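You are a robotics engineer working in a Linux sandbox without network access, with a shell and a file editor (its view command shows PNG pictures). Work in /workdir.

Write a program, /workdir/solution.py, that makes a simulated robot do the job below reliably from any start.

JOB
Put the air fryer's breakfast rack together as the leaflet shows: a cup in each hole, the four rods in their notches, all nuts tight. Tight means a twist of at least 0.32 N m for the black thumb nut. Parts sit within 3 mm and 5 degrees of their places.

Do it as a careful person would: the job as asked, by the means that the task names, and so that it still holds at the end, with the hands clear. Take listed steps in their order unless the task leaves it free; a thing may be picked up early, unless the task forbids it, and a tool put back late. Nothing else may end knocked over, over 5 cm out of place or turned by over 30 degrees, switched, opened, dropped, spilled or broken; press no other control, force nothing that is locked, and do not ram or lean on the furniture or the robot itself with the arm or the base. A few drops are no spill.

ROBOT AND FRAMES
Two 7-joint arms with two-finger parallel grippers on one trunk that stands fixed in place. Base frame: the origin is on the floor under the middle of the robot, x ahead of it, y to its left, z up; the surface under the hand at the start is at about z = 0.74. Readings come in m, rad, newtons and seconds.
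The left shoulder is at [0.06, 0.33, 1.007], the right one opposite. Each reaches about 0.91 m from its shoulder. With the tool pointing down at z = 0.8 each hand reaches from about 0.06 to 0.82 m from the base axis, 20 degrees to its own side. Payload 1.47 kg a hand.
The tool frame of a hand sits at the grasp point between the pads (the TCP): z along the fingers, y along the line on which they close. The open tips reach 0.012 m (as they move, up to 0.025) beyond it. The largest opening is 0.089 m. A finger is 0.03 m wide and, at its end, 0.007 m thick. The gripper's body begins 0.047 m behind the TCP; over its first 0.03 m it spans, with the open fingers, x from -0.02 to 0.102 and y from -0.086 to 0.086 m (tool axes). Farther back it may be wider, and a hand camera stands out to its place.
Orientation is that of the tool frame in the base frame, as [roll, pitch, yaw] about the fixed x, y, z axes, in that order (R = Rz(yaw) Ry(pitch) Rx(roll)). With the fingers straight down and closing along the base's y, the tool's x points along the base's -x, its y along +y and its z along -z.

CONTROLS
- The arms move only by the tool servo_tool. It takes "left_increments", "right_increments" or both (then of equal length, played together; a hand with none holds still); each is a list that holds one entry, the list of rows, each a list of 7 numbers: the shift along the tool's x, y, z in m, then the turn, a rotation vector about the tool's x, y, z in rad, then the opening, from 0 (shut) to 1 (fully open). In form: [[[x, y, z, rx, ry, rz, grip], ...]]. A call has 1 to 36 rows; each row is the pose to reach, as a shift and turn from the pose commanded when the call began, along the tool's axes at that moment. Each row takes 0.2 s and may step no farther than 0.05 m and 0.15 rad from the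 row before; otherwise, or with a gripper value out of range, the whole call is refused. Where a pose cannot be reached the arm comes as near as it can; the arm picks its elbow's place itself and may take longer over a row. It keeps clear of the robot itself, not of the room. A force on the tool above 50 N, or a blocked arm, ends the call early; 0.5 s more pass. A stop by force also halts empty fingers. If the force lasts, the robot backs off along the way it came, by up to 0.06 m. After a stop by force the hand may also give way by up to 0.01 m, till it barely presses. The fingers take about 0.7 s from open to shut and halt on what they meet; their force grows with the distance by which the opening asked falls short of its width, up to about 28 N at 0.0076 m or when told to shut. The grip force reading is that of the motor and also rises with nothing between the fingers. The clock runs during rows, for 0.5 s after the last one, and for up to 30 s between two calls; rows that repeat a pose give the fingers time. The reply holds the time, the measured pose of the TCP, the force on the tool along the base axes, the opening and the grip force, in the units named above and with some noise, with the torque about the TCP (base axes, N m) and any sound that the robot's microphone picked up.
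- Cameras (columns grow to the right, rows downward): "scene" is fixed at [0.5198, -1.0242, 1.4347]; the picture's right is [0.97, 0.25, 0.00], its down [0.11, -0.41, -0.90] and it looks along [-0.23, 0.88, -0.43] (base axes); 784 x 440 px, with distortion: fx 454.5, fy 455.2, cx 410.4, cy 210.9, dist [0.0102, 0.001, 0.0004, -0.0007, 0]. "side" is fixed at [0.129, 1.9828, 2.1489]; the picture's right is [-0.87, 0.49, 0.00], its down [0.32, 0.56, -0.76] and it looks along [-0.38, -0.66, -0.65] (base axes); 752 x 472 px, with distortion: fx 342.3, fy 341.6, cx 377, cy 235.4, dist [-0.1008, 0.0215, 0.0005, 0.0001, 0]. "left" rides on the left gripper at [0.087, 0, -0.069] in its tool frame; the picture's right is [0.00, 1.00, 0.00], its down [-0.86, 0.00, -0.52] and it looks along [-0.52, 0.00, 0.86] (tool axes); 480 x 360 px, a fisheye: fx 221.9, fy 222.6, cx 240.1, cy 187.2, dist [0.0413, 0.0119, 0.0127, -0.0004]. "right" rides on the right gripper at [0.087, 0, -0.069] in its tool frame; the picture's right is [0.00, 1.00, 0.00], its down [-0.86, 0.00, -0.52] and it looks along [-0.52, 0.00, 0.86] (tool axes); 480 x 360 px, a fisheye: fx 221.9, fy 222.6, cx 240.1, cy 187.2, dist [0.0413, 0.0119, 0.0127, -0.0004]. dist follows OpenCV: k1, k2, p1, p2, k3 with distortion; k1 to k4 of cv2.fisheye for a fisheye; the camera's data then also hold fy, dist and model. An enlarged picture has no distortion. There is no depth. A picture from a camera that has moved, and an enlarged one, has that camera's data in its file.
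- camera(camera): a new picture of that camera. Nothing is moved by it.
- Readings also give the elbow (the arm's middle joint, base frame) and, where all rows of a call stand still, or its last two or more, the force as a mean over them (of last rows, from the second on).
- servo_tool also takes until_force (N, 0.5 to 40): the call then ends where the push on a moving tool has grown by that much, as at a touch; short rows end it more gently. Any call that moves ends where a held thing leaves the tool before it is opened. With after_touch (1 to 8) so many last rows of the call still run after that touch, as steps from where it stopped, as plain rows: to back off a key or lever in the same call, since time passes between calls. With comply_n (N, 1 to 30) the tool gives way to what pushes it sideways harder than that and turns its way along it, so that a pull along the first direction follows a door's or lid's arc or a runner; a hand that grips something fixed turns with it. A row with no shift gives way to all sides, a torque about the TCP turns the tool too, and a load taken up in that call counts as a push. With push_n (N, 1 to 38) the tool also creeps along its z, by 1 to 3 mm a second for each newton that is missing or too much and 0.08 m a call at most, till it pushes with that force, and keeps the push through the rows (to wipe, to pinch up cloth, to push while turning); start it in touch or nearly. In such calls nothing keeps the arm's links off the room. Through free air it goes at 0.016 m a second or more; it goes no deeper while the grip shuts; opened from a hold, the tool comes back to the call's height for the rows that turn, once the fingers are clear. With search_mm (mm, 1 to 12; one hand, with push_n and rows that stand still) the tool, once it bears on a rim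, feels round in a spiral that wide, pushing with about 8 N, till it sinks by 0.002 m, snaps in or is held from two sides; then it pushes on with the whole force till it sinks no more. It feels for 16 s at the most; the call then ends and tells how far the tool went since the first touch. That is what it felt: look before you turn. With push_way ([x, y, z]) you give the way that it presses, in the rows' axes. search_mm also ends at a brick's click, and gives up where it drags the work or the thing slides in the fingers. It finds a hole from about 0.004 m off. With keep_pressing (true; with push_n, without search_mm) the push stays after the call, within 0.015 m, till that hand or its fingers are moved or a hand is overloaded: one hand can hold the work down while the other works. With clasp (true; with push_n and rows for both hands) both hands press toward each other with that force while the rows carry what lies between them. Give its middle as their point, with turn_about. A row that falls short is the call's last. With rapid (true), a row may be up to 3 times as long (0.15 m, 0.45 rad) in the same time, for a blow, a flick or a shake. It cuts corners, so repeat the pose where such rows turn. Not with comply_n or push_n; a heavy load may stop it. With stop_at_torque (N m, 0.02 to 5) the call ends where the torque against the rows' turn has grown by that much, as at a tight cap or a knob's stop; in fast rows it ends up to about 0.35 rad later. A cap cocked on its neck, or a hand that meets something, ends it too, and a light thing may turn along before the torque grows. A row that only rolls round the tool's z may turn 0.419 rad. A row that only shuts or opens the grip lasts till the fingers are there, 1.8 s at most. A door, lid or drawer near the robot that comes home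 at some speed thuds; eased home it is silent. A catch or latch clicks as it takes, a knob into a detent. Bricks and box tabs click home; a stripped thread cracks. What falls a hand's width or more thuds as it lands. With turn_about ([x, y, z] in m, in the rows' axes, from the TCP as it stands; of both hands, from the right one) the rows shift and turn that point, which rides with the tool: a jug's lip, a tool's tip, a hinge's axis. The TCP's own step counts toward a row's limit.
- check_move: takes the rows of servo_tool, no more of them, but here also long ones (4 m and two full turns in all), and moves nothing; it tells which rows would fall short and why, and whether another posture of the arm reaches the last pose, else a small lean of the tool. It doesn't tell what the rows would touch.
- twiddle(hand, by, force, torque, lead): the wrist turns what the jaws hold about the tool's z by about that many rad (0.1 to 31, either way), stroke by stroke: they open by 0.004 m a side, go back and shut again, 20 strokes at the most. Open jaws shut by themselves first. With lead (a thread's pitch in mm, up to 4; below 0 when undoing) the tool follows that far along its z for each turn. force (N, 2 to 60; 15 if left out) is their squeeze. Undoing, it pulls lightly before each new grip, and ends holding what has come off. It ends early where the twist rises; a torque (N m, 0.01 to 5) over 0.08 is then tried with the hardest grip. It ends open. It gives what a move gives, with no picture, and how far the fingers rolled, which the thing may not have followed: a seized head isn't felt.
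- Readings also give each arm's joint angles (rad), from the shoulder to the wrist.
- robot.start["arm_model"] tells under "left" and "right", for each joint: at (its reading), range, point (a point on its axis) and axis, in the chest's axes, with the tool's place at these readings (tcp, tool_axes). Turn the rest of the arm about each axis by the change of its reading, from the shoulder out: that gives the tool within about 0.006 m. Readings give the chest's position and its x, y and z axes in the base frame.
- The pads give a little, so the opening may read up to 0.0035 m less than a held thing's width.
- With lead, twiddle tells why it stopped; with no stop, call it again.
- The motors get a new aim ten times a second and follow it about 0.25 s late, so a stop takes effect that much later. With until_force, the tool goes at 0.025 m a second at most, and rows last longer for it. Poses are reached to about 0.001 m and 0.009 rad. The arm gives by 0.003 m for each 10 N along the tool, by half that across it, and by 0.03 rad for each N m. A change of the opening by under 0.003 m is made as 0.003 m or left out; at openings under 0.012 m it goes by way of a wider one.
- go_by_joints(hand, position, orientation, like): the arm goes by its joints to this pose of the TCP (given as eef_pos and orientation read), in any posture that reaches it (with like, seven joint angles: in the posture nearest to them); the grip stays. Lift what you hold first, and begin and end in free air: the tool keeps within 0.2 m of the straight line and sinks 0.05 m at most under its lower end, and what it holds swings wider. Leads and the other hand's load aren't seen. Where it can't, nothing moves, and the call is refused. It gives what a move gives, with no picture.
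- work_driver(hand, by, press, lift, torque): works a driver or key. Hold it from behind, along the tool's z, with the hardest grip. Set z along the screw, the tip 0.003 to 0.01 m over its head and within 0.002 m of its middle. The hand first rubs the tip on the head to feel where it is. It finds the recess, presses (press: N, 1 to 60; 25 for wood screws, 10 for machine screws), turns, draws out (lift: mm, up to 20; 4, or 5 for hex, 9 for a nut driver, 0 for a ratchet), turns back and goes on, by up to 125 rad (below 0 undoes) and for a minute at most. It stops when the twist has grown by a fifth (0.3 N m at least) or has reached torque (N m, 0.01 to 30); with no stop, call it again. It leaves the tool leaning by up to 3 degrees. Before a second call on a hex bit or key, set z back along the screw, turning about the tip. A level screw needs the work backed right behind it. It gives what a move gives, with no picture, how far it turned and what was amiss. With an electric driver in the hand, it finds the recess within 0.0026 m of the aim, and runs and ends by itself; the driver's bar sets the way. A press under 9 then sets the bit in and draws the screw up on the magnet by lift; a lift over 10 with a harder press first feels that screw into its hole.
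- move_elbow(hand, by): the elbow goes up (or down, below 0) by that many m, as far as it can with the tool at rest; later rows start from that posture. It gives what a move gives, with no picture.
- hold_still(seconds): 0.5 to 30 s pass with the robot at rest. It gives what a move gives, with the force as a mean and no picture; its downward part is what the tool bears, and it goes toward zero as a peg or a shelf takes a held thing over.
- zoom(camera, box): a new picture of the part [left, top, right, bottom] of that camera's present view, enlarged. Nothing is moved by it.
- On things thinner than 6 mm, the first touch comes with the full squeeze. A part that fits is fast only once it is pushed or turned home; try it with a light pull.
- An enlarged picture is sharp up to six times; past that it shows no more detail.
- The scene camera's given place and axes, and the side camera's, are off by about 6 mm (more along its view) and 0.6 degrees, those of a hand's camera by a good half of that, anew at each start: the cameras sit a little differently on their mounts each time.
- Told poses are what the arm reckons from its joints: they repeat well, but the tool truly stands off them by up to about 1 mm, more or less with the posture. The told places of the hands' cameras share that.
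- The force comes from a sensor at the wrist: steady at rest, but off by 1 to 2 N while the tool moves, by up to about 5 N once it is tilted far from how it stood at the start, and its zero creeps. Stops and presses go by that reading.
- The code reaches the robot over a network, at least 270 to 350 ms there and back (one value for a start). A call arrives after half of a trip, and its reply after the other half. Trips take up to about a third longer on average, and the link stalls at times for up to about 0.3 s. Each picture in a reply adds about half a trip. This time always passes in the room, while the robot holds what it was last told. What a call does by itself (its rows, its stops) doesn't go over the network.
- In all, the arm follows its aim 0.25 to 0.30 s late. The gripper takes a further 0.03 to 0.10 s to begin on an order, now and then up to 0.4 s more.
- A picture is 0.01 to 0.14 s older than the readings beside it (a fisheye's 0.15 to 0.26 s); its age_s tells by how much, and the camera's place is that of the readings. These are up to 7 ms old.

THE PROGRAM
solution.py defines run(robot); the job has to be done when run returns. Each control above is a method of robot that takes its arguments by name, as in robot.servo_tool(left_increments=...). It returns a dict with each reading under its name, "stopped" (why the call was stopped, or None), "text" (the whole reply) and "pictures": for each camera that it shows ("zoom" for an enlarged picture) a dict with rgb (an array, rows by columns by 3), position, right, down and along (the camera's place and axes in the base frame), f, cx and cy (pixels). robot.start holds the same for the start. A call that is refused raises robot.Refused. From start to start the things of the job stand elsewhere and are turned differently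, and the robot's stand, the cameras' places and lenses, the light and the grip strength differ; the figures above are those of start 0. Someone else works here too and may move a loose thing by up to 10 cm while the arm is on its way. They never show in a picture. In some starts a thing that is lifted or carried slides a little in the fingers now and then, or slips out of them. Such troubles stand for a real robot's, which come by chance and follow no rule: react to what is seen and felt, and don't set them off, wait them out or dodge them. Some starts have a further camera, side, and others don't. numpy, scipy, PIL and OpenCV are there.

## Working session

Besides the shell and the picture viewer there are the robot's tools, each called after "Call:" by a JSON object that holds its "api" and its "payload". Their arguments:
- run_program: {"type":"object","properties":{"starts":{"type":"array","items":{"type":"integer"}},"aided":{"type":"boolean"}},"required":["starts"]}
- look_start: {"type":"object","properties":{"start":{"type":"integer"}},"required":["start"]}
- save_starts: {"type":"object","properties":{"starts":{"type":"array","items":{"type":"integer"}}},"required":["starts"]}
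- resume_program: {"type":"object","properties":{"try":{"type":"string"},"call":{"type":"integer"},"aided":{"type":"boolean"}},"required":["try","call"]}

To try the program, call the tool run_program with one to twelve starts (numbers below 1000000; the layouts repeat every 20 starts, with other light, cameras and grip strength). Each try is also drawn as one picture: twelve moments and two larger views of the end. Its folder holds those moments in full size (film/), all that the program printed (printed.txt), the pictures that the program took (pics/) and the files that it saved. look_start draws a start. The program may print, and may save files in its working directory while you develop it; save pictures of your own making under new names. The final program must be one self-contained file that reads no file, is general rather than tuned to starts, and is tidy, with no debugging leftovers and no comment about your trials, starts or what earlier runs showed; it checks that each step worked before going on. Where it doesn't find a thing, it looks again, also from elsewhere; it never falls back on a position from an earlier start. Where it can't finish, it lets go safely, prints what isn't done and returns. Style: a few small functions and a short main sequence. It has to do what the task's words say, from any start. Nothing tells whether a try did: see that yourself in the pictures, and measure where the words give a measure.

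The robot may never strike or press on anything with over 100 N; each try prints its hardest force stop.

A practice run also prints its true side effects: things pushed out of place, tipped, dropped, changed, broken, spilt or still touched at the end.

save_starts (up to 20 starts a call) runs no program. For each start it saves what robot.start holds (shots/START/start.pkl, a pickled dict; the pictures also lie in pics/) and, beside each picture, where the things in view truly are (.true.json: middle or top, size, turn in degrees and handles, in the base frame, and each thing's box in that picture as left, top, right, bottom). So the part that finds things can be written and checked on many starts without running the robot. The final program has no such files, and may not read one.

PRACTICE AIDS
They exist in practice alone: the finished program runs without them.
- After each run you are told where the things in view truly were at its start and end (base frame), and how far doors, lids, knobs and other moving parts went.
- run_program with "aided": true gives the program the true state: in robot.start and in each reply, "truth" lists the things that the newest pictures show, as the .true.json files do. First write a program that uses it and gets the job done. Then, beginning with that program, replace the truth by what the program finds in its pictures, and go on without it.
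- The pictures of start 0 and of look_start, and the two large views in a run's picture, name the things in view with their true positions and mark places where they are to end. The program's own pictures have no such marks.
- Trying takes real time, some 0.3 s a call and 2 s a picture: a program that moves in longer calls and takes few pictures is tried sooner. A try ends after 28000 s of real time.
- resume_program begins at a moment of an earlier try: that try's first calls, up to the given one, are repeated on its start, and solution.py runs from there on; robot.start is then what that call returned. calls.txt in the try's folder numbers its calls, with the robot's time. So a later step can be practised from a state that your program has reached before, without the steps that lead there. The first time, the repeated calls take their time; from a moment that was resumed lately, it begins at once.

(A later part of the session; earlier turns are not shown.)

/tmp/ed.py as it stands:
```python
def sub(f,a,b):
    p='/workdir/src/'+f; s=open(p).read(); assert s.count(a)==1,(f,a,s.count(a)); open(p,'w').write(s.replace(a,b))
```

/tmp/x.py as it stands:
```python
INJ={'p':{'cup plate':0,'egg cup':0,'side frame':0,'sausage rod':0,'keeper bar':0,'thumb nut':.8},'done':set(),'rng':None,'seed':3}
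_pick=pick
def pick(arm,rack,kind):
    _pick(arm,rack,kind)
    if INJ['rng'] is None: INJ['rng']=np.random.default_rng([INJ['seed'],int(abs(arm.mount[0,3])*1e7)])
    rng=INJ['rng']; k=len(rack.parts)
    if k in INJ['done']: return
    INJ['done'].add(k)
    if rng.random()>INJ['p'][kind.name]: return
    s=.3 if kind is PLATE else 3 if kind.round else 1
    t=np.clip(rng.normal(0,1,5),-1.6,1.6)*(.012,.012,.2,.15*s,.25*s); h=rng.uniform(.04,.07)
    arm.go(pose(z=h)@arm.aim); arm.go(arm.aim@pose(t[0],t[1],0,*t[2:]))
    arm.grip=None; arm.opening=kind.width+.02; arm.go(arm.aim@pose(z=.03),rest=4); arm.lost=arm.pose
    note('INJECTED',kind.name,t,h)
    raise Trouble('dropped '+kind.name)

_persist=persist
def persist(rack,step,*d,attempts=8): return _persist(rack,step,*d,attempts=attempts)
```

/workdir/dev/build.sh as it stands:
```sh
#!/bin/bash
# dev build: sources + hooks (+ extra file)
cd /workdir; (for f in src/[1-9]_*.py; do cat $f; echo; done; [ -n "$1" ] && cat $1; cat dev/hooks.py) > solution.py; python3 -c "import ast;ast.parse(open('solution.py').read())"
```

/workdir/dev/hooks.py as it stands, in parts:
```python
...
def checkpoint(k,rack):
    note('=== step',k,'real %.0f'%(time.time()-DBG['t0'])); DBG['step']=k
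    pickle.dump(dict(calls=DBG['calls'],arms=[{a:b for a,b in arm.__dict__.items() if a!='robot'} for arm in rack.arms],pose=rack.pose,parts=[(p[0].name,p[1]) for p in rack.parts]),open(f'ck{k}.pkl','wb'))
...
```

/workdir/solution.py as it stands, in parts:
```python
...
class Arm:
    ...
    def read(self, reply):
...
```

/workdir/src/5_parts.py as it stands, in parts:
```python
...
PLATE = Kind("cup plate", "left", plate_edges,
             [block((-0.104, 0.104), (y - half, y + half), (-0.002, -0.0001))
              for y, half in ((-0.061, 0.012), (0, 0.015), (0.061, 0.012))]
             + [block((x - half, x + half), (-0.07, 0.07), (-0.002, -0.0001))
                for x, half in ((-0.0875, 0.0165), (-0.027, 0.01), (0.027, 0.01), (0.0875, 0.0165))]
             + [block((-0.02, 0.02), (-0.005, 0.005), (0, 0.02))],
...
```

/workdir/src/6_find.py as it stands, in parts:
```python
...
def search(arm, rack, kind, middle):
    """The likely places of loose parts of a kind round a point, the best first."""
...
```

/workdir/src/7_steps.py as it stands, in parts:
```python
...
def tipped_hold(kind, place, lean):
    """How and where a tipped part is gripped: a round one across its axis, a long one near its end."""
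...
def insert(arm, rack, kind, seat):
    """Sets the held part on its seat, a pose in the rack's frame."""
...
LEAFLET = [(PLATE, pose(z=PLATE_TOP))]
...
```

```bash
cd /workdir; for s in 32 55 46 39 41 26; do f=runs/049_start$s/log.txt; echo "== $s"; awk '/=== step 1 /{f=1} /=== step 7 /{f=0} f' $f | awk '/ gripped /{printf "%.1f/%.0f ", $5*1000,$6} / grip \[/{printf "q%s ", $(NF-1)} / down /{printf "d%.1f ", $6} /seated/{printf "s%s | ", $NF}'; echo; grep twists $f | sed -e 's/.*\] \(0\.[0-9]*\) \[.*/\1/' | tr '\n' ' '; echo; done; grep -B6 -A12 "TROUBLE" runs/049_start26/log.txt | grep -v -e jaws -e candid | cut -c1-150 | head -40
```

```text
== 32
29.1/25 q0.95 d0.0 s0.94 | 30.3/26 q0.95 d-1.1 s0.96 | 30.0/26 q0.96 d-0.8 s0.99 | 29.1/26 q0.92 d-0.0 s0.98 | 30.0/26 q0.97 d-1.6 s0.95 | 29.1/26 q0.87 d-0.0 s0.96 | 
0.41 0.4133 0.4067 0.4083 
== 55
29.3/24 q0.92 d-0.0 s0.92 | 29.6/26 q0.95 d-0.6 s0.9 | 30.4/26 q0.89 d-1.2 s0.91 | 29.6/25 q0.93 d-0.8 s0.94 | 30.4/26 q0.85 d-1.3 s1.0 | 22.0/0 29.6/25 q0.92 d-0.6 s0.99 | 
0.4283 0.425 0.4083 0.4317 
== 46
30.8/22 q0.97 d-1.2 s0.98 | 30.8/21 q0.89 d-1.3 s0.98 | 30.5/18 q0.74 d0.7 s0.95 | 30.5/20 q0.94 d-1.5 s0.94 | 30.5/20 q0.93 d-1.2 s0.96 | 30.8/18 q0.87 d-0.7 s0.98 | 
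0.445 0.4683 0.4217 0.445 
== 39
29.9/26 q0.95 d-1.1 s0.99 | 29.2/25 q0.71 d0.3 s0.99 | 29.9/25 q0.96 d-1.1 s0.99 | 28.9/25 q0.89 d-0.5 s0.98 | 29.9/26 q0.93 d-1.1 s0.96 | 29.9/26 q0.95 d-0.8 s0.97 | 
0.415 0.4033 0.445 0.4267 
== 41
29.3/26 q0.89 d-0.4 s0.89 | 28.9/26 q0.79 d-0.4 s0.95 | 30.0/26 q0.86 d-1.9 s0.98 | 30.0/26 q0.87 d-1.1 s0.99 | 30.0/26 q0.94 d-1.0 s0.9 | 30.0/26 q0.94 d-1.2 s0.96 | 
0.4033 0.425 0.415 0.4017 
== 26
30.0/26 q0.95 d-1.2 s0.95 | 30.5/26 q0.8 d-1.2 s0.91 | 30.0/26 q0.96 d-0.8 s0.92 | 29.7/25 q0.98 d-0.7 s0.94 | 30.0/26 q0.95 d-0.7 s0.96 | 29.7/25 q0.97 d-0.1 s0.95 | 
0.4283 0.4383 0.4283 0.4033 
[118 206s f60] egg cup seated [ 2.2  -0.55 -0.08  0.3   0.06 -0.  ] 0.95
[118 206s f60] === step 2 real 123
[125 218s f66] egg cup seen at [425.51 464.97 773.94] 20.4 0.93
[128 223s f66] met [ 0.08 -0.32  5.38  0.4  -2.   -2.67] [-0.1 -0.2  0.7] [ 0.    0.04 -0.01]
[128 223s f66] TROUBLE the fingers met something on the way to the egg cup
[128 223s f66] === step t128 real 131
[136 236s f72] egg cup seen at [351.62 541.   773.95] 36.2 0.97
[141 245s f72] gripped 0.0305 26.2 [-0.7 -0.7  4.5] [ 0.58  0.27  1.57 -3.59  0.   -1.47]
[146 253s f73] grip [-1.94  0.6  -2.33  2.85  4.84  1.47] 0.8 0.0305
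[147 253s f74] rack [-0.1   0.12  0.    0.   -0.    0.25] 0.86
[148 253s f75] plate [ 0.83  0.93  0.41  0.   -0.   -0.02] 0.94
[151 260s f75] over [ 0.1   0.44  0.07 -3.75 -0.16  0.09] [0.2 0.1 0.1]
[152 262s f75] down 5 -1.2336 [0.2 0.1 0.9] [-0.02  0.05  0.  ]
--
[334 539s f113] down 10 3.1816 [-0.2 -0.2  0.5] [0.05 0.   0.02]
[335 556s f113] TEXT servo_tool ['the right tool went since the first touch: [-0.0005, -0.0012, -0.0003]']
[335 556s f113] felt 2.7816 [-2.    1.1  -0.39 -1.99  4.97 11.01] [1.9 2.5 2.3] [-0.05 -0.02 -0.14]
[336 558s f113] down 10 2.7816 [-0.9 -0.6 10.8] [-0.13  0.06  0.04]
[337 575s f113] TEXT servo_tool ['the right tool went since the first touch: [-0.0004, -0.002, -0.0004]']
[337 575s f113] felt 2.5816 [-1.9   0.41 -0.2   1.99 -0.02  4.  ] [1.6 1.  3.3] [ 0.11  0.   -0.17]
[337 575s f113] TROUBLE the side frame didn't go home
[337 575s f113] === step t337 real 361
[343 581s f114] grip [ 0.27  1.22 -2.15  0.08 -6.16 -4.32] 0.9 0.0027
[346 581s f115] rack [ 1.44  2.09 -0.4  -0.    0.   -9.83] 0.85
[349 589s f115] over [0.15 0.31 0.89 3.64 0.85 2.07] [ 0.   0.  -0.6]
[350 595s f115] down 5 0.1844 [-0.2 -0.3  0.5] [ 0.1  -0.01 -0.05]
[358 603s f116] side frame seated [-0.52 -0.13 -0.38 -0.71 -3.22  4.47] 0.82
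[358 603s f116] === step 9 real 384
[362 608s f117] sausage rod seen at [ 452.4  -104.22  757.96] 90.1 0.96
[367 617s f117] gripped 0.0119 20.4 [ 0.5 -0.2  0.4] [ 0.72 -0.42  0.1  -5.59 -0.    0.69]
```

```bash
cd /workdir && grep "egg cup seen\|gripped" runs/049_start26/log.txt | head -16 | cut -c1-120; grep -h " met \[" runs/030_*/log.txt runs/049*/log.txt | cut -c1-120; python3 - <<'EOF'
import glob,re,collections,numpy as np
D=collections.defaultdict(list)
for f in glob.glob('/workdir/runs/030_*/log.txt')+glob.glob('/workdir/runs/049_*/log.txt'):
    step=None
    for l in open(f):
        m=re.search(r'=== step (\d+) ',l)
        if m: step=int(m.group(1))
        k='plate' if step==0 else None if step is None else 'cup' if step<7 else 'frame' if step<9 else 'rod' if step<13 else 'keeper' if step<15 else 'nut' if step<19 else 'tight'
        if ' gripped ' in l:
            v=re.findall(r'\[([^\]]*)\]',l); z=float(v[2].split()[2]); fz=float(v[1].split()[2])
            if z>1.0: D[k].append((z,fz,f[14:25]))
for k,v in D.items(): print(k,sorted(v)[::-1][:8])
EOF
```

```text
[52 98s f45] gripped 0.0119 22.7 [-0.3  0.2  0.9] [-0.42  0.02  0.25  0.12  0.44 -1.7 ]
[85 146s f49] gripped 0.0119 25.3 [-0.8  0.8  1.1] [ 0.09 -0.1  -0.45 -1.59 -2.    1.46]
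[96 174s f56] egg cup seen at [425.69 540.98 774.03] 30.2 0.96
[101 184s f56] gripped 0.03 25.9 [-1.  -0.5  4.5] [ 0.43 -0.32  1.79  0.59 -2.    2.06]
[125 218s f66] egg cup seen at [425.51 464.97 773.94] 20.4 0.93
[136 236s f72] egg cup seen at [351.62 541.   773.95] 36.2 0.97
[141 245s f72] gripped 0.0305 26.2 [-0.7 -0.7  4.5] [ 0.58  0.27  1.57 -3.59  0.   -1.47]
[166 282s f81] egg cup seen at [473.18 435.05 773.75] 14.4 0.95
[171 292s f81] gripped 0.03 26.1 [-0.4  0.1  2.7] [ 0.4  -0.23  1.08  1.59 -2.    0.7 ]
[196 326s f89] egg cup seen at [351.56 464.66 773.36] 25.1 0.93
[201 336s f89] gripped 0.0297 25.4 [-0.2 -0.1  3.1] [ 0.75  0.02  1.07 -0.59 -2.   -0.02]
[226 369s f96] egg cup seen at [425.87 388.82 773.66] 9.3 0.98
[231 378s f96] gripped 0.03 26.3 [ 0.3 -0.3  3.4] [ 0.52 -0.42  1.86 -1.59 -3.    2.25]
[256 416s f102] egg cup seen at [351.65 389.05 773.62] 11.6 0.98
[261 426s f102] gripped 0.0297 25.3 [-0.5  0.   3. ] [ 0.23 -0.16  1.01 -3.59 -0.    1.87]
[291 473s f107] gripped 0.0027 25.1 [-0.2  0.1  0.3] [ 0.06  0.36  0.14  1.59 -2.   -3.63]
[128 223s f66] met [ 0.08 -0.32  5.38  0.4  -2.   -2.67] [-0.1 -0.2  0.7] [ 0.    0.04 -0.01]
cup [(2.04, 4.6, '049_start41'), (1.94, 4.5, '049_start39'), (1.92, 4.0, '049_start41'), (1.88, 3.4, '049_start32'), (1.88, 3.3, '049_start55'), (1.86, 3.4, '049_start26'), (1.81, 4.6, '049_start39'), (1.79, 4.5, '049_start26')]
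nut [(1.11, 2.9, '049_start26')]
```

View /workdir/runs/049_start26/film.png

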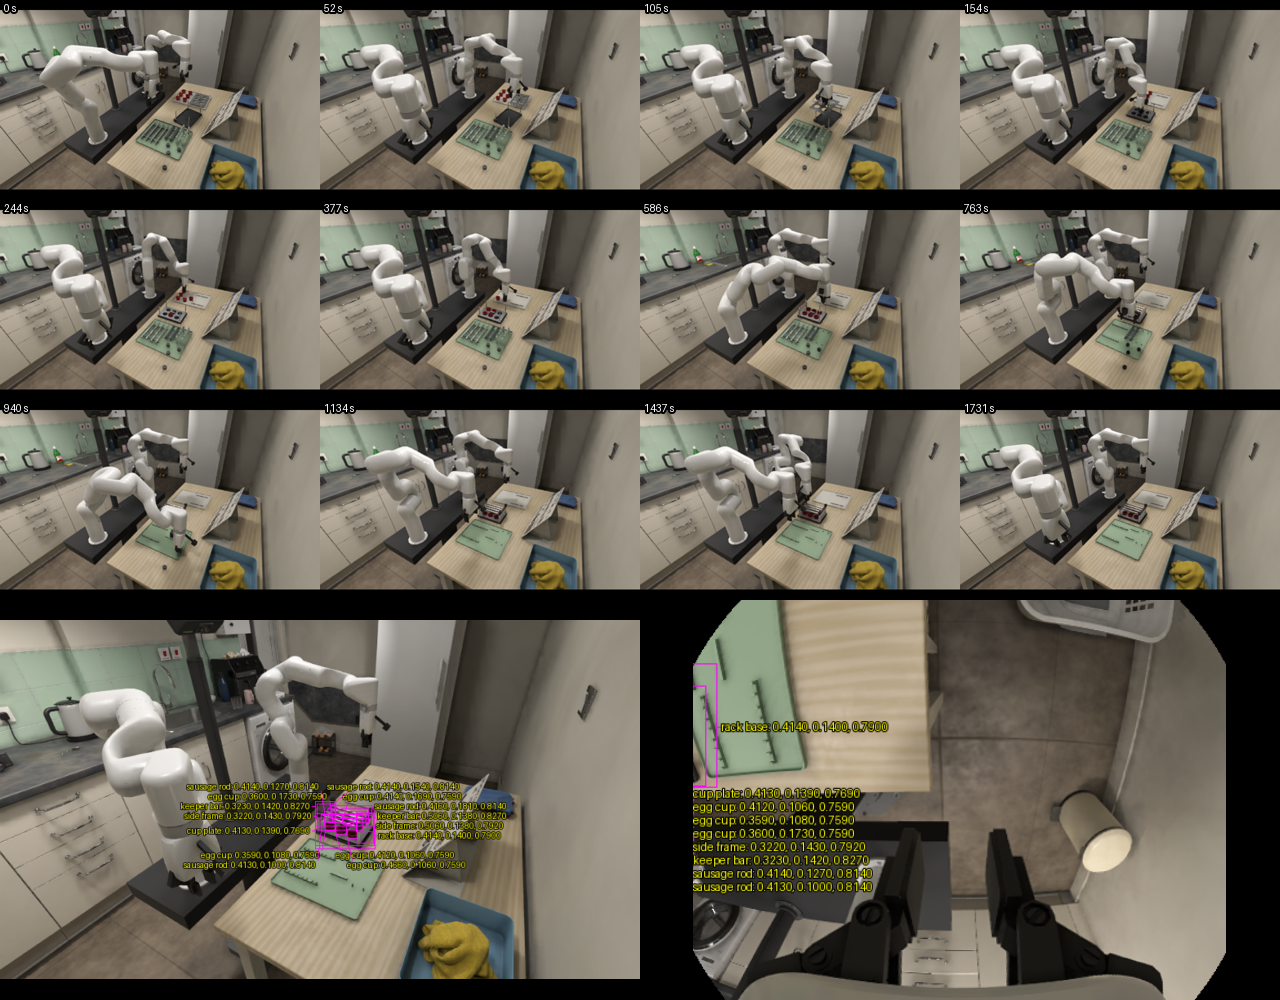

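```bash
cd /workdir && sed -e "s/'egg cup':0,/'egg cup':.6,/" -e "s/'thumb nut':.8}/'thumb nut':0}/" -e "s/min(attempts,6)/attempts/" /tmp/x.py > /tmp/xc.py && cat >> /tmp/xc.py <<'EOF'
def assemble(rack):
    for kind, seat in LEAFLET[len(rack.parts):7]:
        checkpoint(len(rack.parts), rack)
        persist(rack, add_part, rack, kind, seat, attempts=5)
        if kind is PLATE:
            persist(rack, draw_near, rack.arms[0], rack)
EOF
head -1 /tmp/xc.py; dev/build.sh /tmp/xc.py
```

```text
INJ={'p':{'cup plate':0,'egg cup':.6,'side frame':0,'sausage rod':0,'keeper bar':0,'thumb nut':0},'done':set(),'rng':None,'seed':3}
```

Call:
{"api": "run_program", "payload": {"starts": [32,46,41,23]}}

```text
start 32: the program ran to its end; ended at 691 s after 419 calls; force stops 0; side effects: none; picture: runs/050_start32/film.png
truly, at the start (base frame, m): rack base middle [0.404, 0.012, 0.79], turned 150.0 degrees; cup plate middle [0.494, 0.318, 0.766], turned -89.0 degrees; egg cup middle [0.384, 0.39, 0.759], turned -89.0 degrees; egg cup middle [0.369, 0.316, 0.759], turned -89.0 degrees; egg cup middle [0.37, 0.24, 0.759], turned -89.0 degrees; egg cup middle [0.293, 0.391, 0.759], turned -89.0 degrees; egg cup middle [0.295, 0.315, 0.759], turned -89.0 degrees; egg cup middle [0.296, 0.239, 0.759], turned -89.0 degrees; side frame middle [0.563, -0.21, 0.775], turned -90.0 degrees; keeper bar middle [0.481, -0.21, 0.756], turned -90.0 degrees; side frame middle [0.523, -0.21, 0.775], turned -90.0 degrees; keeper bar middle [0.443, -0.21, 0.756], turned -90.0 degrees; sausage rod middle [0.402, -0.255, 0.758], turned 0.0 degrees; sausage rod middle [0.364, -0.255, 0.758], turned 0.0 degrees; sausage rod middle [0.326, -0.255, 0.758], turned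 0.0 degrees; sausage rod middle [0.288, -0.255, 0.758], turned 0.0 degrees
truly, at the end (base frame, m): rack base middle [0.365, -0.009, 0.79], turned 180.0 degrees; cup plate middle [0.364, -0.01, 0.769], turned 0.0 degrees; egg cup middle [0.364, -0.043, 0.759], turned 169.0 degrees; egg cup middle [0.311, -0.042, 0.759], turned 124.0 degrees; egg cup middle [0.364, 0.022, 0.759], turned -92.0 degrees; egg cup middle [0.417, -0.042, 0.759], turned 76.0 degrees; egg cup middle [0.417, 0.022, 0.759], turned 96.0 degrees; egg cup middle [0.311, 0.022, 0.759], turned -125.0 degrees; side frame middle [0.563, -0.21, 0.775], turned -90.0 degrees; keeper bar middle [0.481, -0.21, 0.756], turned -90.0 degrees; side frame middle [0.523, -0.21, 0.775], turned -90.0 degrees; keeper bar middle [0.443, -0.21, 0.756], turned -90.0 degrees; sausage rod middle [0.402, -0.255, 0.758], turned 0.0 degrees; sausage rod middle [0.364, -0.255, 0.758], turned 0.0 degrees; sausage rod middle [0.326, -0.255, 0.758], turned 0.0 degrees; sausage rod middle [0.288, -0.255, 0.758], turned 0.0 degrees
step 1 call 106 Attempt 1: dropped egg cup
step 3 call 186 Attempt 1: dropped egg cup
step 5 call 264 Attempt 1: dropped egg cup
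step 6 call 353 Attempt 1: dropped egg cup
real 432

start 46: the program ran to its end; ended at 772 s after 435 calls; force stops 0; side effects: none; picture: runs/050_start46/film.png
truly, at the start (base frame, m): rack base middle [0.546, 0.166, 0.79], turned -101.0 degrees; cup plate middle [0.55, 0.465, 0.766], turned -90.0 degrees; egg cup middle [0.425, 0.541, 0.759], turned -90.0 degrees; egg cup middle [0.425, 0.465, 0.759], turned -90.0 degrees; egg cup middle [0.425, 0.389, 0.759], turned -90.0 degrees; egg cup middle [0.351, 0.541, 0.759], turned -90.0 degrees; egg cup middle [0.351, 0.465, 0.759], turned -90.0 degrees; egg cup middle [0.351, 0.389, 0.759], turned -90.0 degrees; side frame middle [0.613, -0.06, 0.775], turned -90.0 degrees; keeper bar middle [0.531, -0.06, 0.756], turned -90.0 degrees; side frame middle [0.573, -0.06, 0.775], turned -90.0 degrees; keeper bar middle [0.493, -0.06, 0.756], turned -90.0 degrees; sausage rod middle [0.452, -0.105, 0.758], turned 0.0 degrees; sausage rod middle [0.414, -0.105, 0.758], turned 0.0 degrees; sausage rod middle [0.376, -0.105, 0.758], turned 0.0 degrees; sausage rod middle [0.338, -0.105, 0.758], turned 0.0 degrees
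truly, at the end (base frame, m): rack base middle [0.416, 0.141, 0.79], turned -180.0 degrees; cup plate middle [0.415, 0.14, 0.769], turned 0.0 degrees; egg cup middle [0.416, 0.107, 0.759], turned 151.0 degrees; egg cup middle [0.415, 0.171, 0.759], turned 161.0 degrees; egg cup middle [0.363, 0.172, 0.759], turned -87.0 degrees; egg cup middle [0.361, 0.108, 0.759], turned 71.0 degrees; egg cup middle [0.469, 0.172, 0.759], turned 178.0 degrees; egg cup middle [0.468, 0.107, 0.759], turned -29.0 degrees; side frame middle [0.613, -0.06, 0.775], turned -90.0 degrees; keeper bar middle [0.531, -0.06, 0.756], turned -90.0 degrees; side frame middle [0.573, -0.06, 0.775], turned -90.0 degrees; keeper bar middle [0.493, -0.06, 0.756], turned -90.0 degrees; sausage rod middle [0.452, -0.105, 0.758], turned 0.0 degrees; sausage rod middle [0.414, -0.105, 0.758], turned 0.0 degrees; sausage rod middle [0.376, -0.105, 0.758], turned 0.0 degrees; sausage rod middle [0.338, -0.105, 0.758], turned 0.0 degrees
step 3 call 164 Attempt 1: dropped egg cup
step 4 call 242 Attempt 1: dropped egg cup
step 4 call 264 Attempt 2: the fingers met something on the way to the egg cup
step 5 call 311 Attempt 1: dropped egg cup
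step 6 call 369 Attempt 1: dropped egg cup
real 486

start 41: the program ran to its end; ended at 957 s after 546 calls; force stops 0; side effects: none; picture: runs/050_start41/film.png
truly, at the start (base frame, m): rack base middle [0.551, 0.072, 0.79], turned 106.0 degrees; cup plate middle [0.615, 0.369, 0.766], turned -90.0 degrees; egg cup middle [0.49, 0.445, 0.759], turned -90.0 degrees; egg cup middle [0.49, 0.369, 0.759], turned -90.0 degrees; egg cup middle [0.49, 0.293, 0.759], turned -90.0 degrees; egg cup middle [0.416, 0.445, 0.759], turned -90.0 degrees; egg cup middle [0.416, 0.369, 0.759], turned -90.0 degrees; egg cup middle [0.416, 0.293, 0.759], turned -90.0 degrees; side frame middle [0.663, -0.16, 0.775], turned -90.0 degrees; keeper bar middle [0.581, -0.16, 0.756], turned -90.0 degrees; side frame middle [0.623, -0.16, 0.775], turned -90.0 degrees; keeper bar middle [0.543, -0.16, 0.756], turned -90.0 degrees; sausage rod middle [0.502, -0.205, 0.758], turned 0.0 degrees; sausage rod middle [0.464, -0.205, 0.758], turned 0.0 degrees; sausage rod middle [0.426, -0.205, 0.758], turned 0.0 degrees; sausage rod middle [0.388, -0.205, 0.758], turned 0.0 degrees
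truly, at the end (base frame, m): rack base middle [0.465, 0.04, 0.79], turned -180.0 degrees; cup plate middle [0.464, 0.039, 0.769], turned -180.0 degrees; egg cup middle [0.411, 0.007, 0.759], turned 89.0 degrees; egg cup middle [0.41, 0.071, 0.759], turned -173.0 degrees; egg cup middle [0.517, 0.071, 0.759], turned 126.0 degrees; egg cup middle [0.464, 0.071, 0.759], turned 162.0 degrees; egg cup middle [0.464, 0.006, 0.759], turned 173.0 degrees; egg cup middle [0.517, 0.007, 0.759], turned 104.0 degrees; side frame middle [0.663, -0.16, 0.775], turned -90.0 degrees; keeper bar middle [0.581, -0.16, 0.756], turned -90.0 degrees; side frame middle [0.623, -0.16, 0.775], turned -90.0 degrees; keeper bar middle [0.543, -0.16, 0.756], turned -90.0 degrees; sausage rod middle [0.502, -0.205, 0.758], turned 0.0 degrees; sausage rod middle [0.464, -0.205, 0.758], turned 0.0 degrees; sausage rod middle [0.426, -0.205, 0.758], turned 0.0 degrees; sausage rod middle [0.388, -0.205, 0.758], turned 0.0 degrees
step 1 call 105 Attempt 1: dropped egg cup
step 2 call 145 Attempt 1: the fingers met something on the way to the egg cup
step 2 call 156 Attempt 2: the fingers met something on the way to the egg cup
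step 2 call 173 Attempt 3: dropped egg cup
step 3 call 219 Attempt 1: dropped egg cup
step 4 call 330 Attempt 1: dropped egg cup
step 5 call 390 Attempt 1: dropped egg cup
step 6 call 480 Attempt 1: dropped egg cup
real 604

start 23: the program ran to its end; ended at 454 s after 286 calls; force stops 0; side effects: none; picture: runs/050_start23/film.png
truly, at the start (base frame, m): rack base middle [0.41, 0.17, 0.79], turned -177.0 degrees; cup plate middle [0.5, 0.465, 0.766], turned -90.0 degrees; egg cup middle [0.37, 0.549, 0.759], turned 61.0 degrees; egg cup middle [0.375, 0.465, 0.759], turned -90.0 degrees; egg cup middle [0.375, 0.389, 0.759], turned -90.0 degrees; egg cup middle [0.301, 0.541, 0.759], turned -90.0 degrees; egg cup middle [0.301, 0.465, 0.759], turned -90.0 degrees; egg cup middle [0.301, 0.389, 0.759], turned -90.0 degrees; side frame middle [0.563, -0.06, 0.775], turned -90.0 degrees; keeper bar middle [0.481, -0.06, 0.756], turned -90.0 degrees; side frame middle [0.523, -0.06, 0.775], turned -90.0 degrees; keeper bar middle [0.443, -0.06, 0.756], turned -90.0 degrees; sausage rod middle [0.402, -0.105, 0.758], turned 0.0 degrees; sausage rod middle [0.364, -0.105, 0.758], turned 0.0 degrees; sausage rod middle [0.326, -0.105, 0.758], turned 0.0 degrees; sausage rod middle [0.288, -0.105, 0.758], turned 0.0 degrees
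truly, at the end (base frame, m): rack base middle [0.367, 0.139, 0.79], turned 180.0 degrees; cup plate middle [0.367, 0.139, 0.769], turned 180.0 degrees; egg cup middle [0.366, 0.17, 0.759], turned -60.0 degrees; egg cup middle [0.367, 0.106, 0.759], turned 158.0 degrees; egg cup middle [0.419, 0.106, 0.759], turned 77.0 degrees; egg cup middle [0.314, 0.171, 0.759], turned -133.0 degrees; egg cup middle [0.314, 0.106, 0.759], turned -120.0 degrees; egg cup middle [0.42, 0.171, 0.759], turned 75.0 degrees; side frame middle [0.563, -0.06, 0.775], turned -90.0 degrees; keeper bar middle [0.481, -0.06, 0.756], turned -90.0 degrees; side frame middle [0.523, -0.06, 0.775], turned -90.0 degrees; keeper bar middle [0.443, -0.06, 0.756], turned -90.0 degrees; sausage rod middle [0.402, -0.105, 0.758], turned 0.0 degrees; sausage rod middle [0.364, -0.105, 0.758], turned 0.0 degrees; sausage rod middle [0.326, -0.105, 0.758], turned 0.0 degrees; sausage rod middle [0.288, -0.105, 0.758], turned 0.0 degrees
step 1 call 99 Attempt 1: the fingers met something on the way to the egg cup
real 274
```

```bash
cd /workdir && python3 dev/final.py && wc -l solution.py && grep -n -i "note(\|checkpoint\|snap(\|# dev\|open(\|pickle\|truth\|trial\|start [0-9]" solution.py; python3 -m pyflakes solution.py 2>/dev/null | head; awk '/^# -+ picking and placing/{f=1} f' solution.py | sed -n '1,175p'
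```

```text
unused in scan {'mean'}
unused top set()
unused attrs set()
long lines [] total 1262
1262 solution.py
411:    trials = np.random.default_rng(0).uniform(-1, 1, (5000, 6)) * slack
412:    trials[:1500] *= np.linspace(0, 0.6, 1500)[:, None]
413:    turns = Rotation.from_rotvec(trials[:, 3:]).as_matrix()
414:    score, grain = np.zeros(len(trials)), max(slack[:3].max() / 8, 0.0004)
419:            at = view.project(guess, points @ turns.transpose(0, 2, 1) + trials[:, None, :3])
424:        best = trials[np.argmax(score)]
425:        score[(abs(trials - best)[:, :3].max(axis=1) < 2 * grain)] -= score.max() * 0.1
# ---------------------------------------------------------------- picking and placing

def nominal_grip(kind):
    return pose(z=kind.depth - tip_reach(kind.width))


def grasp(arm, kind, place):
    """Brings the open fingers down on both sides of a part and shuts them on it."""
    hand = place @ inv(nominal_grip(kind))
    arm.opening = kind.room
    arm.go(hand @ pose(z=0.06), step=0.03)
    arm.arrive(hand @ pose(z=kind.depth + 0.008 + 0.02 * (kind is PLATE)), 0.001)
    if arm.go(hand, until_force=5, step=0.005) and arm.pose[2, 3] > hand[2, 3] + 0.003:
        raise Trouble(f"the fingers met something on the way to the {kind.name}")
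    arm.jaws(kind.width - kind.pinch)
    if not max(kind.width - kind.pinch + 0.004, 0.0005) < arm.gap < kind.width + 0.003:
        raise Trouble(f"the fingers missed the {kind.name}")


def tipped_hold(kind, place, lean):
    """How and where a tipped part is gripped: a round one across its axis, a long one near its end."""
    if kind.round:
        middle = pose(*apply(place, (0, 0, -0.35 * kind.below)), np.arctan2(place[1, 2], place[0, 2]), lean)
        return kind, middle @ pose(z=0.003 - 0.004 * min(place[2, 2], 0))
    _, face, bottom = kind.blocks[-1][0]
    lying = replace(kind, width=-bottom, room=0.016 - bottom, depth=0.0035 - face)
    return lying, place @ pose(0.036, face, bottom / 2, roll=np.pi / 2)


def pick(arm, rack, kind):
    """Takes a loose part of this kind. After a miss, a long one is tried at other spots with less room."""
    form, misses = kind, len(arm.misses)
    place = hold = find_part(arm, rack, kind)
    if tipped(place):
        form, hold = tipped_hold(kind, place, 0.35 if place[2, 2] < 0.4 and misses % 2 == 0 else 0)
        hover(arm, hold)
    if misses and kind.holders:
        form = replace(form, room=form.width + 0.007)
        hold = hold @ pose(0 if tipped(place) else (0, 0.03, -0.03)[misses % 3])
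    arm.misses.append(apply(hold, [(0, side * (form.room / 2 + 0.006), 0) for side in (1, -1)]))
    grasp(arm, form, hold)
    arm.source, arm.grip, arm.misses = place, inv(arm.pose) @ place, []
    arm.go(arm.aim @ pose(z=0.015), step=0.005)


def let_go(arm, kind):
    arm.grip = None
    arm.jaws(max(kind.width, arm.gap) + 0.005)
    arm.go(arm.aim @ pose(z=0.04), step=0.015)


def put_back(arm, kind):
    """Sets the held part down where it was taken from."""
    hand = arm.source @ inv(arm.grip)
    travel(arm, hand @ pose(z=0.04))
    arm.arrive(hand @ pose(z=0.025))
    arm.go(arm.aim @ pose(z=-0.028), until_force=5, step=0.004)
    let_go(arm, kind)


def stand_up(arm, kind):
    """Tilts the hand till the held round part is near upright, and sets that down on a bare spot of the tray."""
    spot = arm.tray @ pose(0.07 * arm.sign)
    level = pose(*spot[:3, 3], arm.bearing(spot) + (kind is NUT) * np.pi / 2)
    tilted = level @ pose(pitch=-min(np.arccos(arm.grip[2, 2]), 0.9))
    travel(arm, pose(z=0.14) @ level)
    arm.go(pose(z=0.08) @ tilted, step=0.012, rest=1)
    if np.linalg.norm(arm.pose - pose(z=0.08) @ tilted) > 0.05:
        raise Trouble("the hand can't tilt there")
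    arm.go(pose(z=0.025) @ tilted, until_force=4, step=0.004)
    let_go(arm, kind)
    arm.lost = spot


def hand_over(arm, taker, kind):
    """Turns the held long part upright in the air, where the other hand takes it from above."""
    place = pose(0.44, -0.06, 0.98)
    travel(arm, place @ pose(roll=-np.pi / 2) @ inv(arm.grip))
    arm.go(place @ inv(arm.grip), step=0.01, rest=2)
    place = examine(taker, kind, arm.pose @ arm.grip @ pose(yaw=np.pi), [(arm.pose, gripper_blocks(arm.gap))])
    if place is None:
        park(taker)
        put_back(arm, kind)
        raise Trouble(f"the {kind.name} wasn't in the fingers as it should be")
    grasp(taker, kind, place @ pose(0.01))
    taker.source, taker.grip = taker.tray @ pose(-0.07, 0, kind.below + 0.004, np.pi / 2), inv(taker.pose) @ place
    let_go(arm, kind)
    arm.go(arm.aim @ pose(z=0.08))
    park(arm)


def measure_grip(arm, kind):
    """Measures how the held part sits in the hand."""
    views = views_of(arm, kind, arm.pose @ arm.grip, 0.006)
    shape = squashed(kind.shape, (arm.gap + 0.001) / 0.044) if kind is CUP else kind.shape
    slack = (0.005, 0.001, 0.004, 0.015, 0.08, kind.spin if kind.round else 0.015)
    place, share = track(views, shape, arm.pose @ arm.grip, slack)
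    if share < 0.5:
        put_back(arm, kind)
        raise Trouble(f"the {kind.name} wasn't in the fingers as it should be")
    arm.grip = inv(arm.pose) @ place
    if kind.round:
        arm.grip = arm.grip @ pose(yaw=-heading(arm.grip))


def measure_rack(arm, rack, held, posts):
    """Measures the rack's place past the held part."""
    screens = rack.screens() + held
    views = [arm.zoom(rack.corners(), 0.012, screens)] + [arm.zoom(rack.post(*post), 0.008, screens) for post in posts]
    place, share = track(views, base_edges, rack.pose, (0.003, 0.003, 0.0006, 0, 0, 0.02))
    if share < 0.5:
        raise RackLost("the rack isn't where it was")
    rack.pose = on_table(place)


def approach(arm, rack, kind, seat):
    """A seat, turned within the part's symmetry so that the wrist and the fingers have room."""
    if kind is NUT:
        return seat @ pose(yaw=-arm.turn(rack.pose @ seat))
    if kind is CUP and seat[0, 3]:
        turn = arm.turn(rack.pose @ seat)
        return seat @ pose(yaw=np.clip(turn, -2.9, 2.9) - turn)
    return inv(rack.pose) @ easiest(arm, [rack.pose @ seat, rack.pose @ seat @ pose(yaw=np.pi)])


def take_aim(arm, rack, kind, seat):
    """The seat's pose in the base frame, measured past the held part."""
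    held = [(arm.pose @ arm.grip, kind.blocks)]
    measure_rack(arm, rack, held, [post for post in POSTS if np.hypot(*(post - seat[:2, 3])) < 0.065 or kind is PLATE])
    if kind is not CUP:
        return rack.pose @ seat
    plate = rack.pose @ rack.parts[0][1]
    view = arm.zoom(extent(PLATE, plate), 0.005, rack.screens()[1:] + held)
    seen, _ = fit([view], plate_edges, plate, (0.0015, 0.0015, 0.0005, 0, 0, 0.015))
    return seen @ inv(plate) @ rack.pose @ seat


def insert(arm, rack, kind, seat):
    """Sets the held part on its seat, a pose in the rack's frame."""
    rise = kind.entry + kind.below - seat[2, 3]
    clear = TABLE + POST_TOP + 0.028 + kind.below - arm.grip[2, 3]
    travel(arm, rack.pose @ seat @ pose(z=rise) @ pose(*kind.peek) @ inv(arm.grip), clear)
    measure_grip(arm, kind)
    home = take_aim(arm, rack, kind, seat) @ inv(arm.grip)
    over = pose(z=rise + 0.003) @ home
    arm.go(raised(over, arm.aim[2, 3]), step=0.02)
    arm.arrive(over)
    rack.unchecked = True
    press_home(arm, kind, home[2, 3])
    rack.pose = pose(*(arm.pose - home)[:2, 3]) @ rack.pose


def press_home(arm, kind, height):
    """Lowers the hand to this height. A part that catches on the posts is pushed, then felt round."""
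    for force in (5, 10, 10) if kind.entry == POST_TOP else (5,):
        arm.go(pose(z=height - 0.003 - arm.aim[2, 3]) @ arm.aim, until_force=force, step=0.004)
        if force > 5 and arm.pose[2, 3] > height + 0.0025:
            arm.feel_in()
        if arm.pose[2, 3] < height + 0.0025:
            return
    raise Trouble(f"the {kind.name} didn't go home")


def seated(arm, rack, kind, seat):
    """Whether a part of this kind is seen on this seat, from one side or another."""
    place = rack.pose @ seat
    arm.go(raised(arm.aim, place[2, 3] + 0.06))
    arm.opening = MAX_GAP
    for aside in (0, 0.03):
        travel(arm, place @ pose(-0.02, aside, 0.1), place[2, 3] + 0.1)
        views = views_of(arm, kind, place, 0.008, rack.screens())
        seen, share = track(views, kind.shape, place, (0.004, 0.004, 0.001, 0.005, 0.005, kind.spin))
        if share > 0.65 and apart(seen, place) < 0.012 and abs(seen[2, 3] - place[2, 3]) < 0.004:
            return True
    return False
```

```bash
cd /workdir && sed -i 's/\btrials\b/samples/g' src/3_vision.py && cat > /tmp/e4.py <<'EOF'
import sys; sys.path.insert(0,'/tmp')
from ed import sub
sub('7_steps.py','''def tipped_hold(kind, place, lean):
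    """How and where a tipped part is gripped: a round one across its axis, a long one near its end."""
    if kind.round:
''','''def tipped_hold(kind, place, may_lean):
    """How and where a tipped part is gripped: a round one across its axis, a long one near its end."""
    if kind.round:
        lean = 0.35 if may_lean and place[2, 2] < 0.4 else 0  # lets the hand turn it farther upright
''')
sub('7_steps.py','''tipped_hold(kind, place, 0.35 if place[2, 2] < 0.4 and misses % 2 == 0 else 0)''','''tipped_hold(kind, place, misses % 2 == 0)''')
EOF
python3 /tmp/e4.py && python3 dev/final.py && cp solution.py dev/final_051.py && cp -r src src_v3 && python3 -c "
import ast;ast.parse(open('/workdir/solution.py').read())" && awk '/^def take\(/{f=1} f' solution.py | tail -n 82
```

```text
unused in scan {'mean'}
unused top set()
unused attrs set()
long lines [] total 1263
    stand_by(rack.arms[1], rack)
    for arm, post in zip(rack.arms, posts):
        take_nut(arm, rack, post, NUT_TOP)
    for arm in rack.arms:
        tighten(arm)
    for arm in rack.arms:
        let_go(arm, NUT)


# ---------------------------------------------------------------- the job

LEAFLET = [(PLATE, pose(z=PLATE_TOP))]
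LEAFLET += [(CUP, pose(x, y, CUP_TOP, np.pi * (x > 0) if x else np.pi / 2)) for x, y in CUP_HOLES]
LEAFLET += [(FRAME, pose(x, 0, FRAME_TOP, np.pi / 2)) for x in (POST_X, -POST_X)]
LEAFLET += [(ROD, pose(0, y, ROD_AXIS)) for y in NOTCHES]
LEAFLET += [(KEEPER, pose(x, 0, KEEPER_TOP, np.pi / 2)) for x in (POST_X, -POST_X)]
LEAFLET += [(NUT, pose(x, y, NUT_LOOSE)) for x, y in POSTS]


def back_off(arm):
    """Lifts a hand clear. It first lets go of anything but a part that it carries."""
    if arm.grip is None and arm.opening < arm.gap - 0.001:
        arm.jaws(arm.gap + 0.008)
    if arm.aim[2, 3] < TRAVEL - 0.002:
        arm.go(arm.aim @ pose(z=0.02), step=0.005)
        arm.go(arm.reachable(raised(arm.aim)), step=0.02)


def regroup(rack, trouble):
    """Lifts the hands after a trouble, and lets a free one look for the rack if that is lost."""
    for arm in rack.arms:
        back_off(arm)
    if isinstance(trouble, RackLost):
        arm = min(rack.arms, key=lambda arm: arm.grip is not None)
        park(rack.other(arm))
        find_rack(arm, rack)
        park(arm)


def persist(rack, step, *details, attempts=8):
    """Does a step, and tries it again after a trouble."""
    last = None
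    for attempt in range(1, attempts + 1):
        try:
            if last:
                regroup(rack, last)
            return step(*details)
        except (Trouble, rack.arms[0].robot.Refused) as trouble:
            print(f"Attempt {attempt}: {trouble}")
            last = trouble
    raise Trouble("it has failed too often")


def assemble(rack):
    for kind, seat in LEAFLET[len(rack.parts):]:
        persist(rack, add_part, rack, kind, seat)
        if kind is PLATE:
            persist(rack, draw_near, rack.arms[0], rack)
    for posts in (POSTS[:2], POSTS[2:]):
        persist(rack, tighten_pair, rack, posts, attempts=4)


def withdraw(arm, rack):
    """Puts back what a hand still carries and takes it out of the way."""
    back_off(arm)
    if arm.grip is not None:
        put_back(arm, LEAFLET[len(rack.parts)][0])
    park(arm)


def run(robot):
    rack = Rack((Arm(robot, "left"), Arm(robot, "right")))
    try:
        for arm in reversed(rack.arms):
            persist(rack, get_bearings, arm, rack, attempts=3)
        assemble(rack)
    except Trouble:
        missing = [kind.name for kind, _ in LEAFLET[len(rack.parts):]]
        print("Not done:", ", ".join([*missing, "tightening the nuts"]))
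    for arm in rack.arms:
        with suppress(Trouble):
            persist(rack, withdraw, arm, rack, attempts=3)
```

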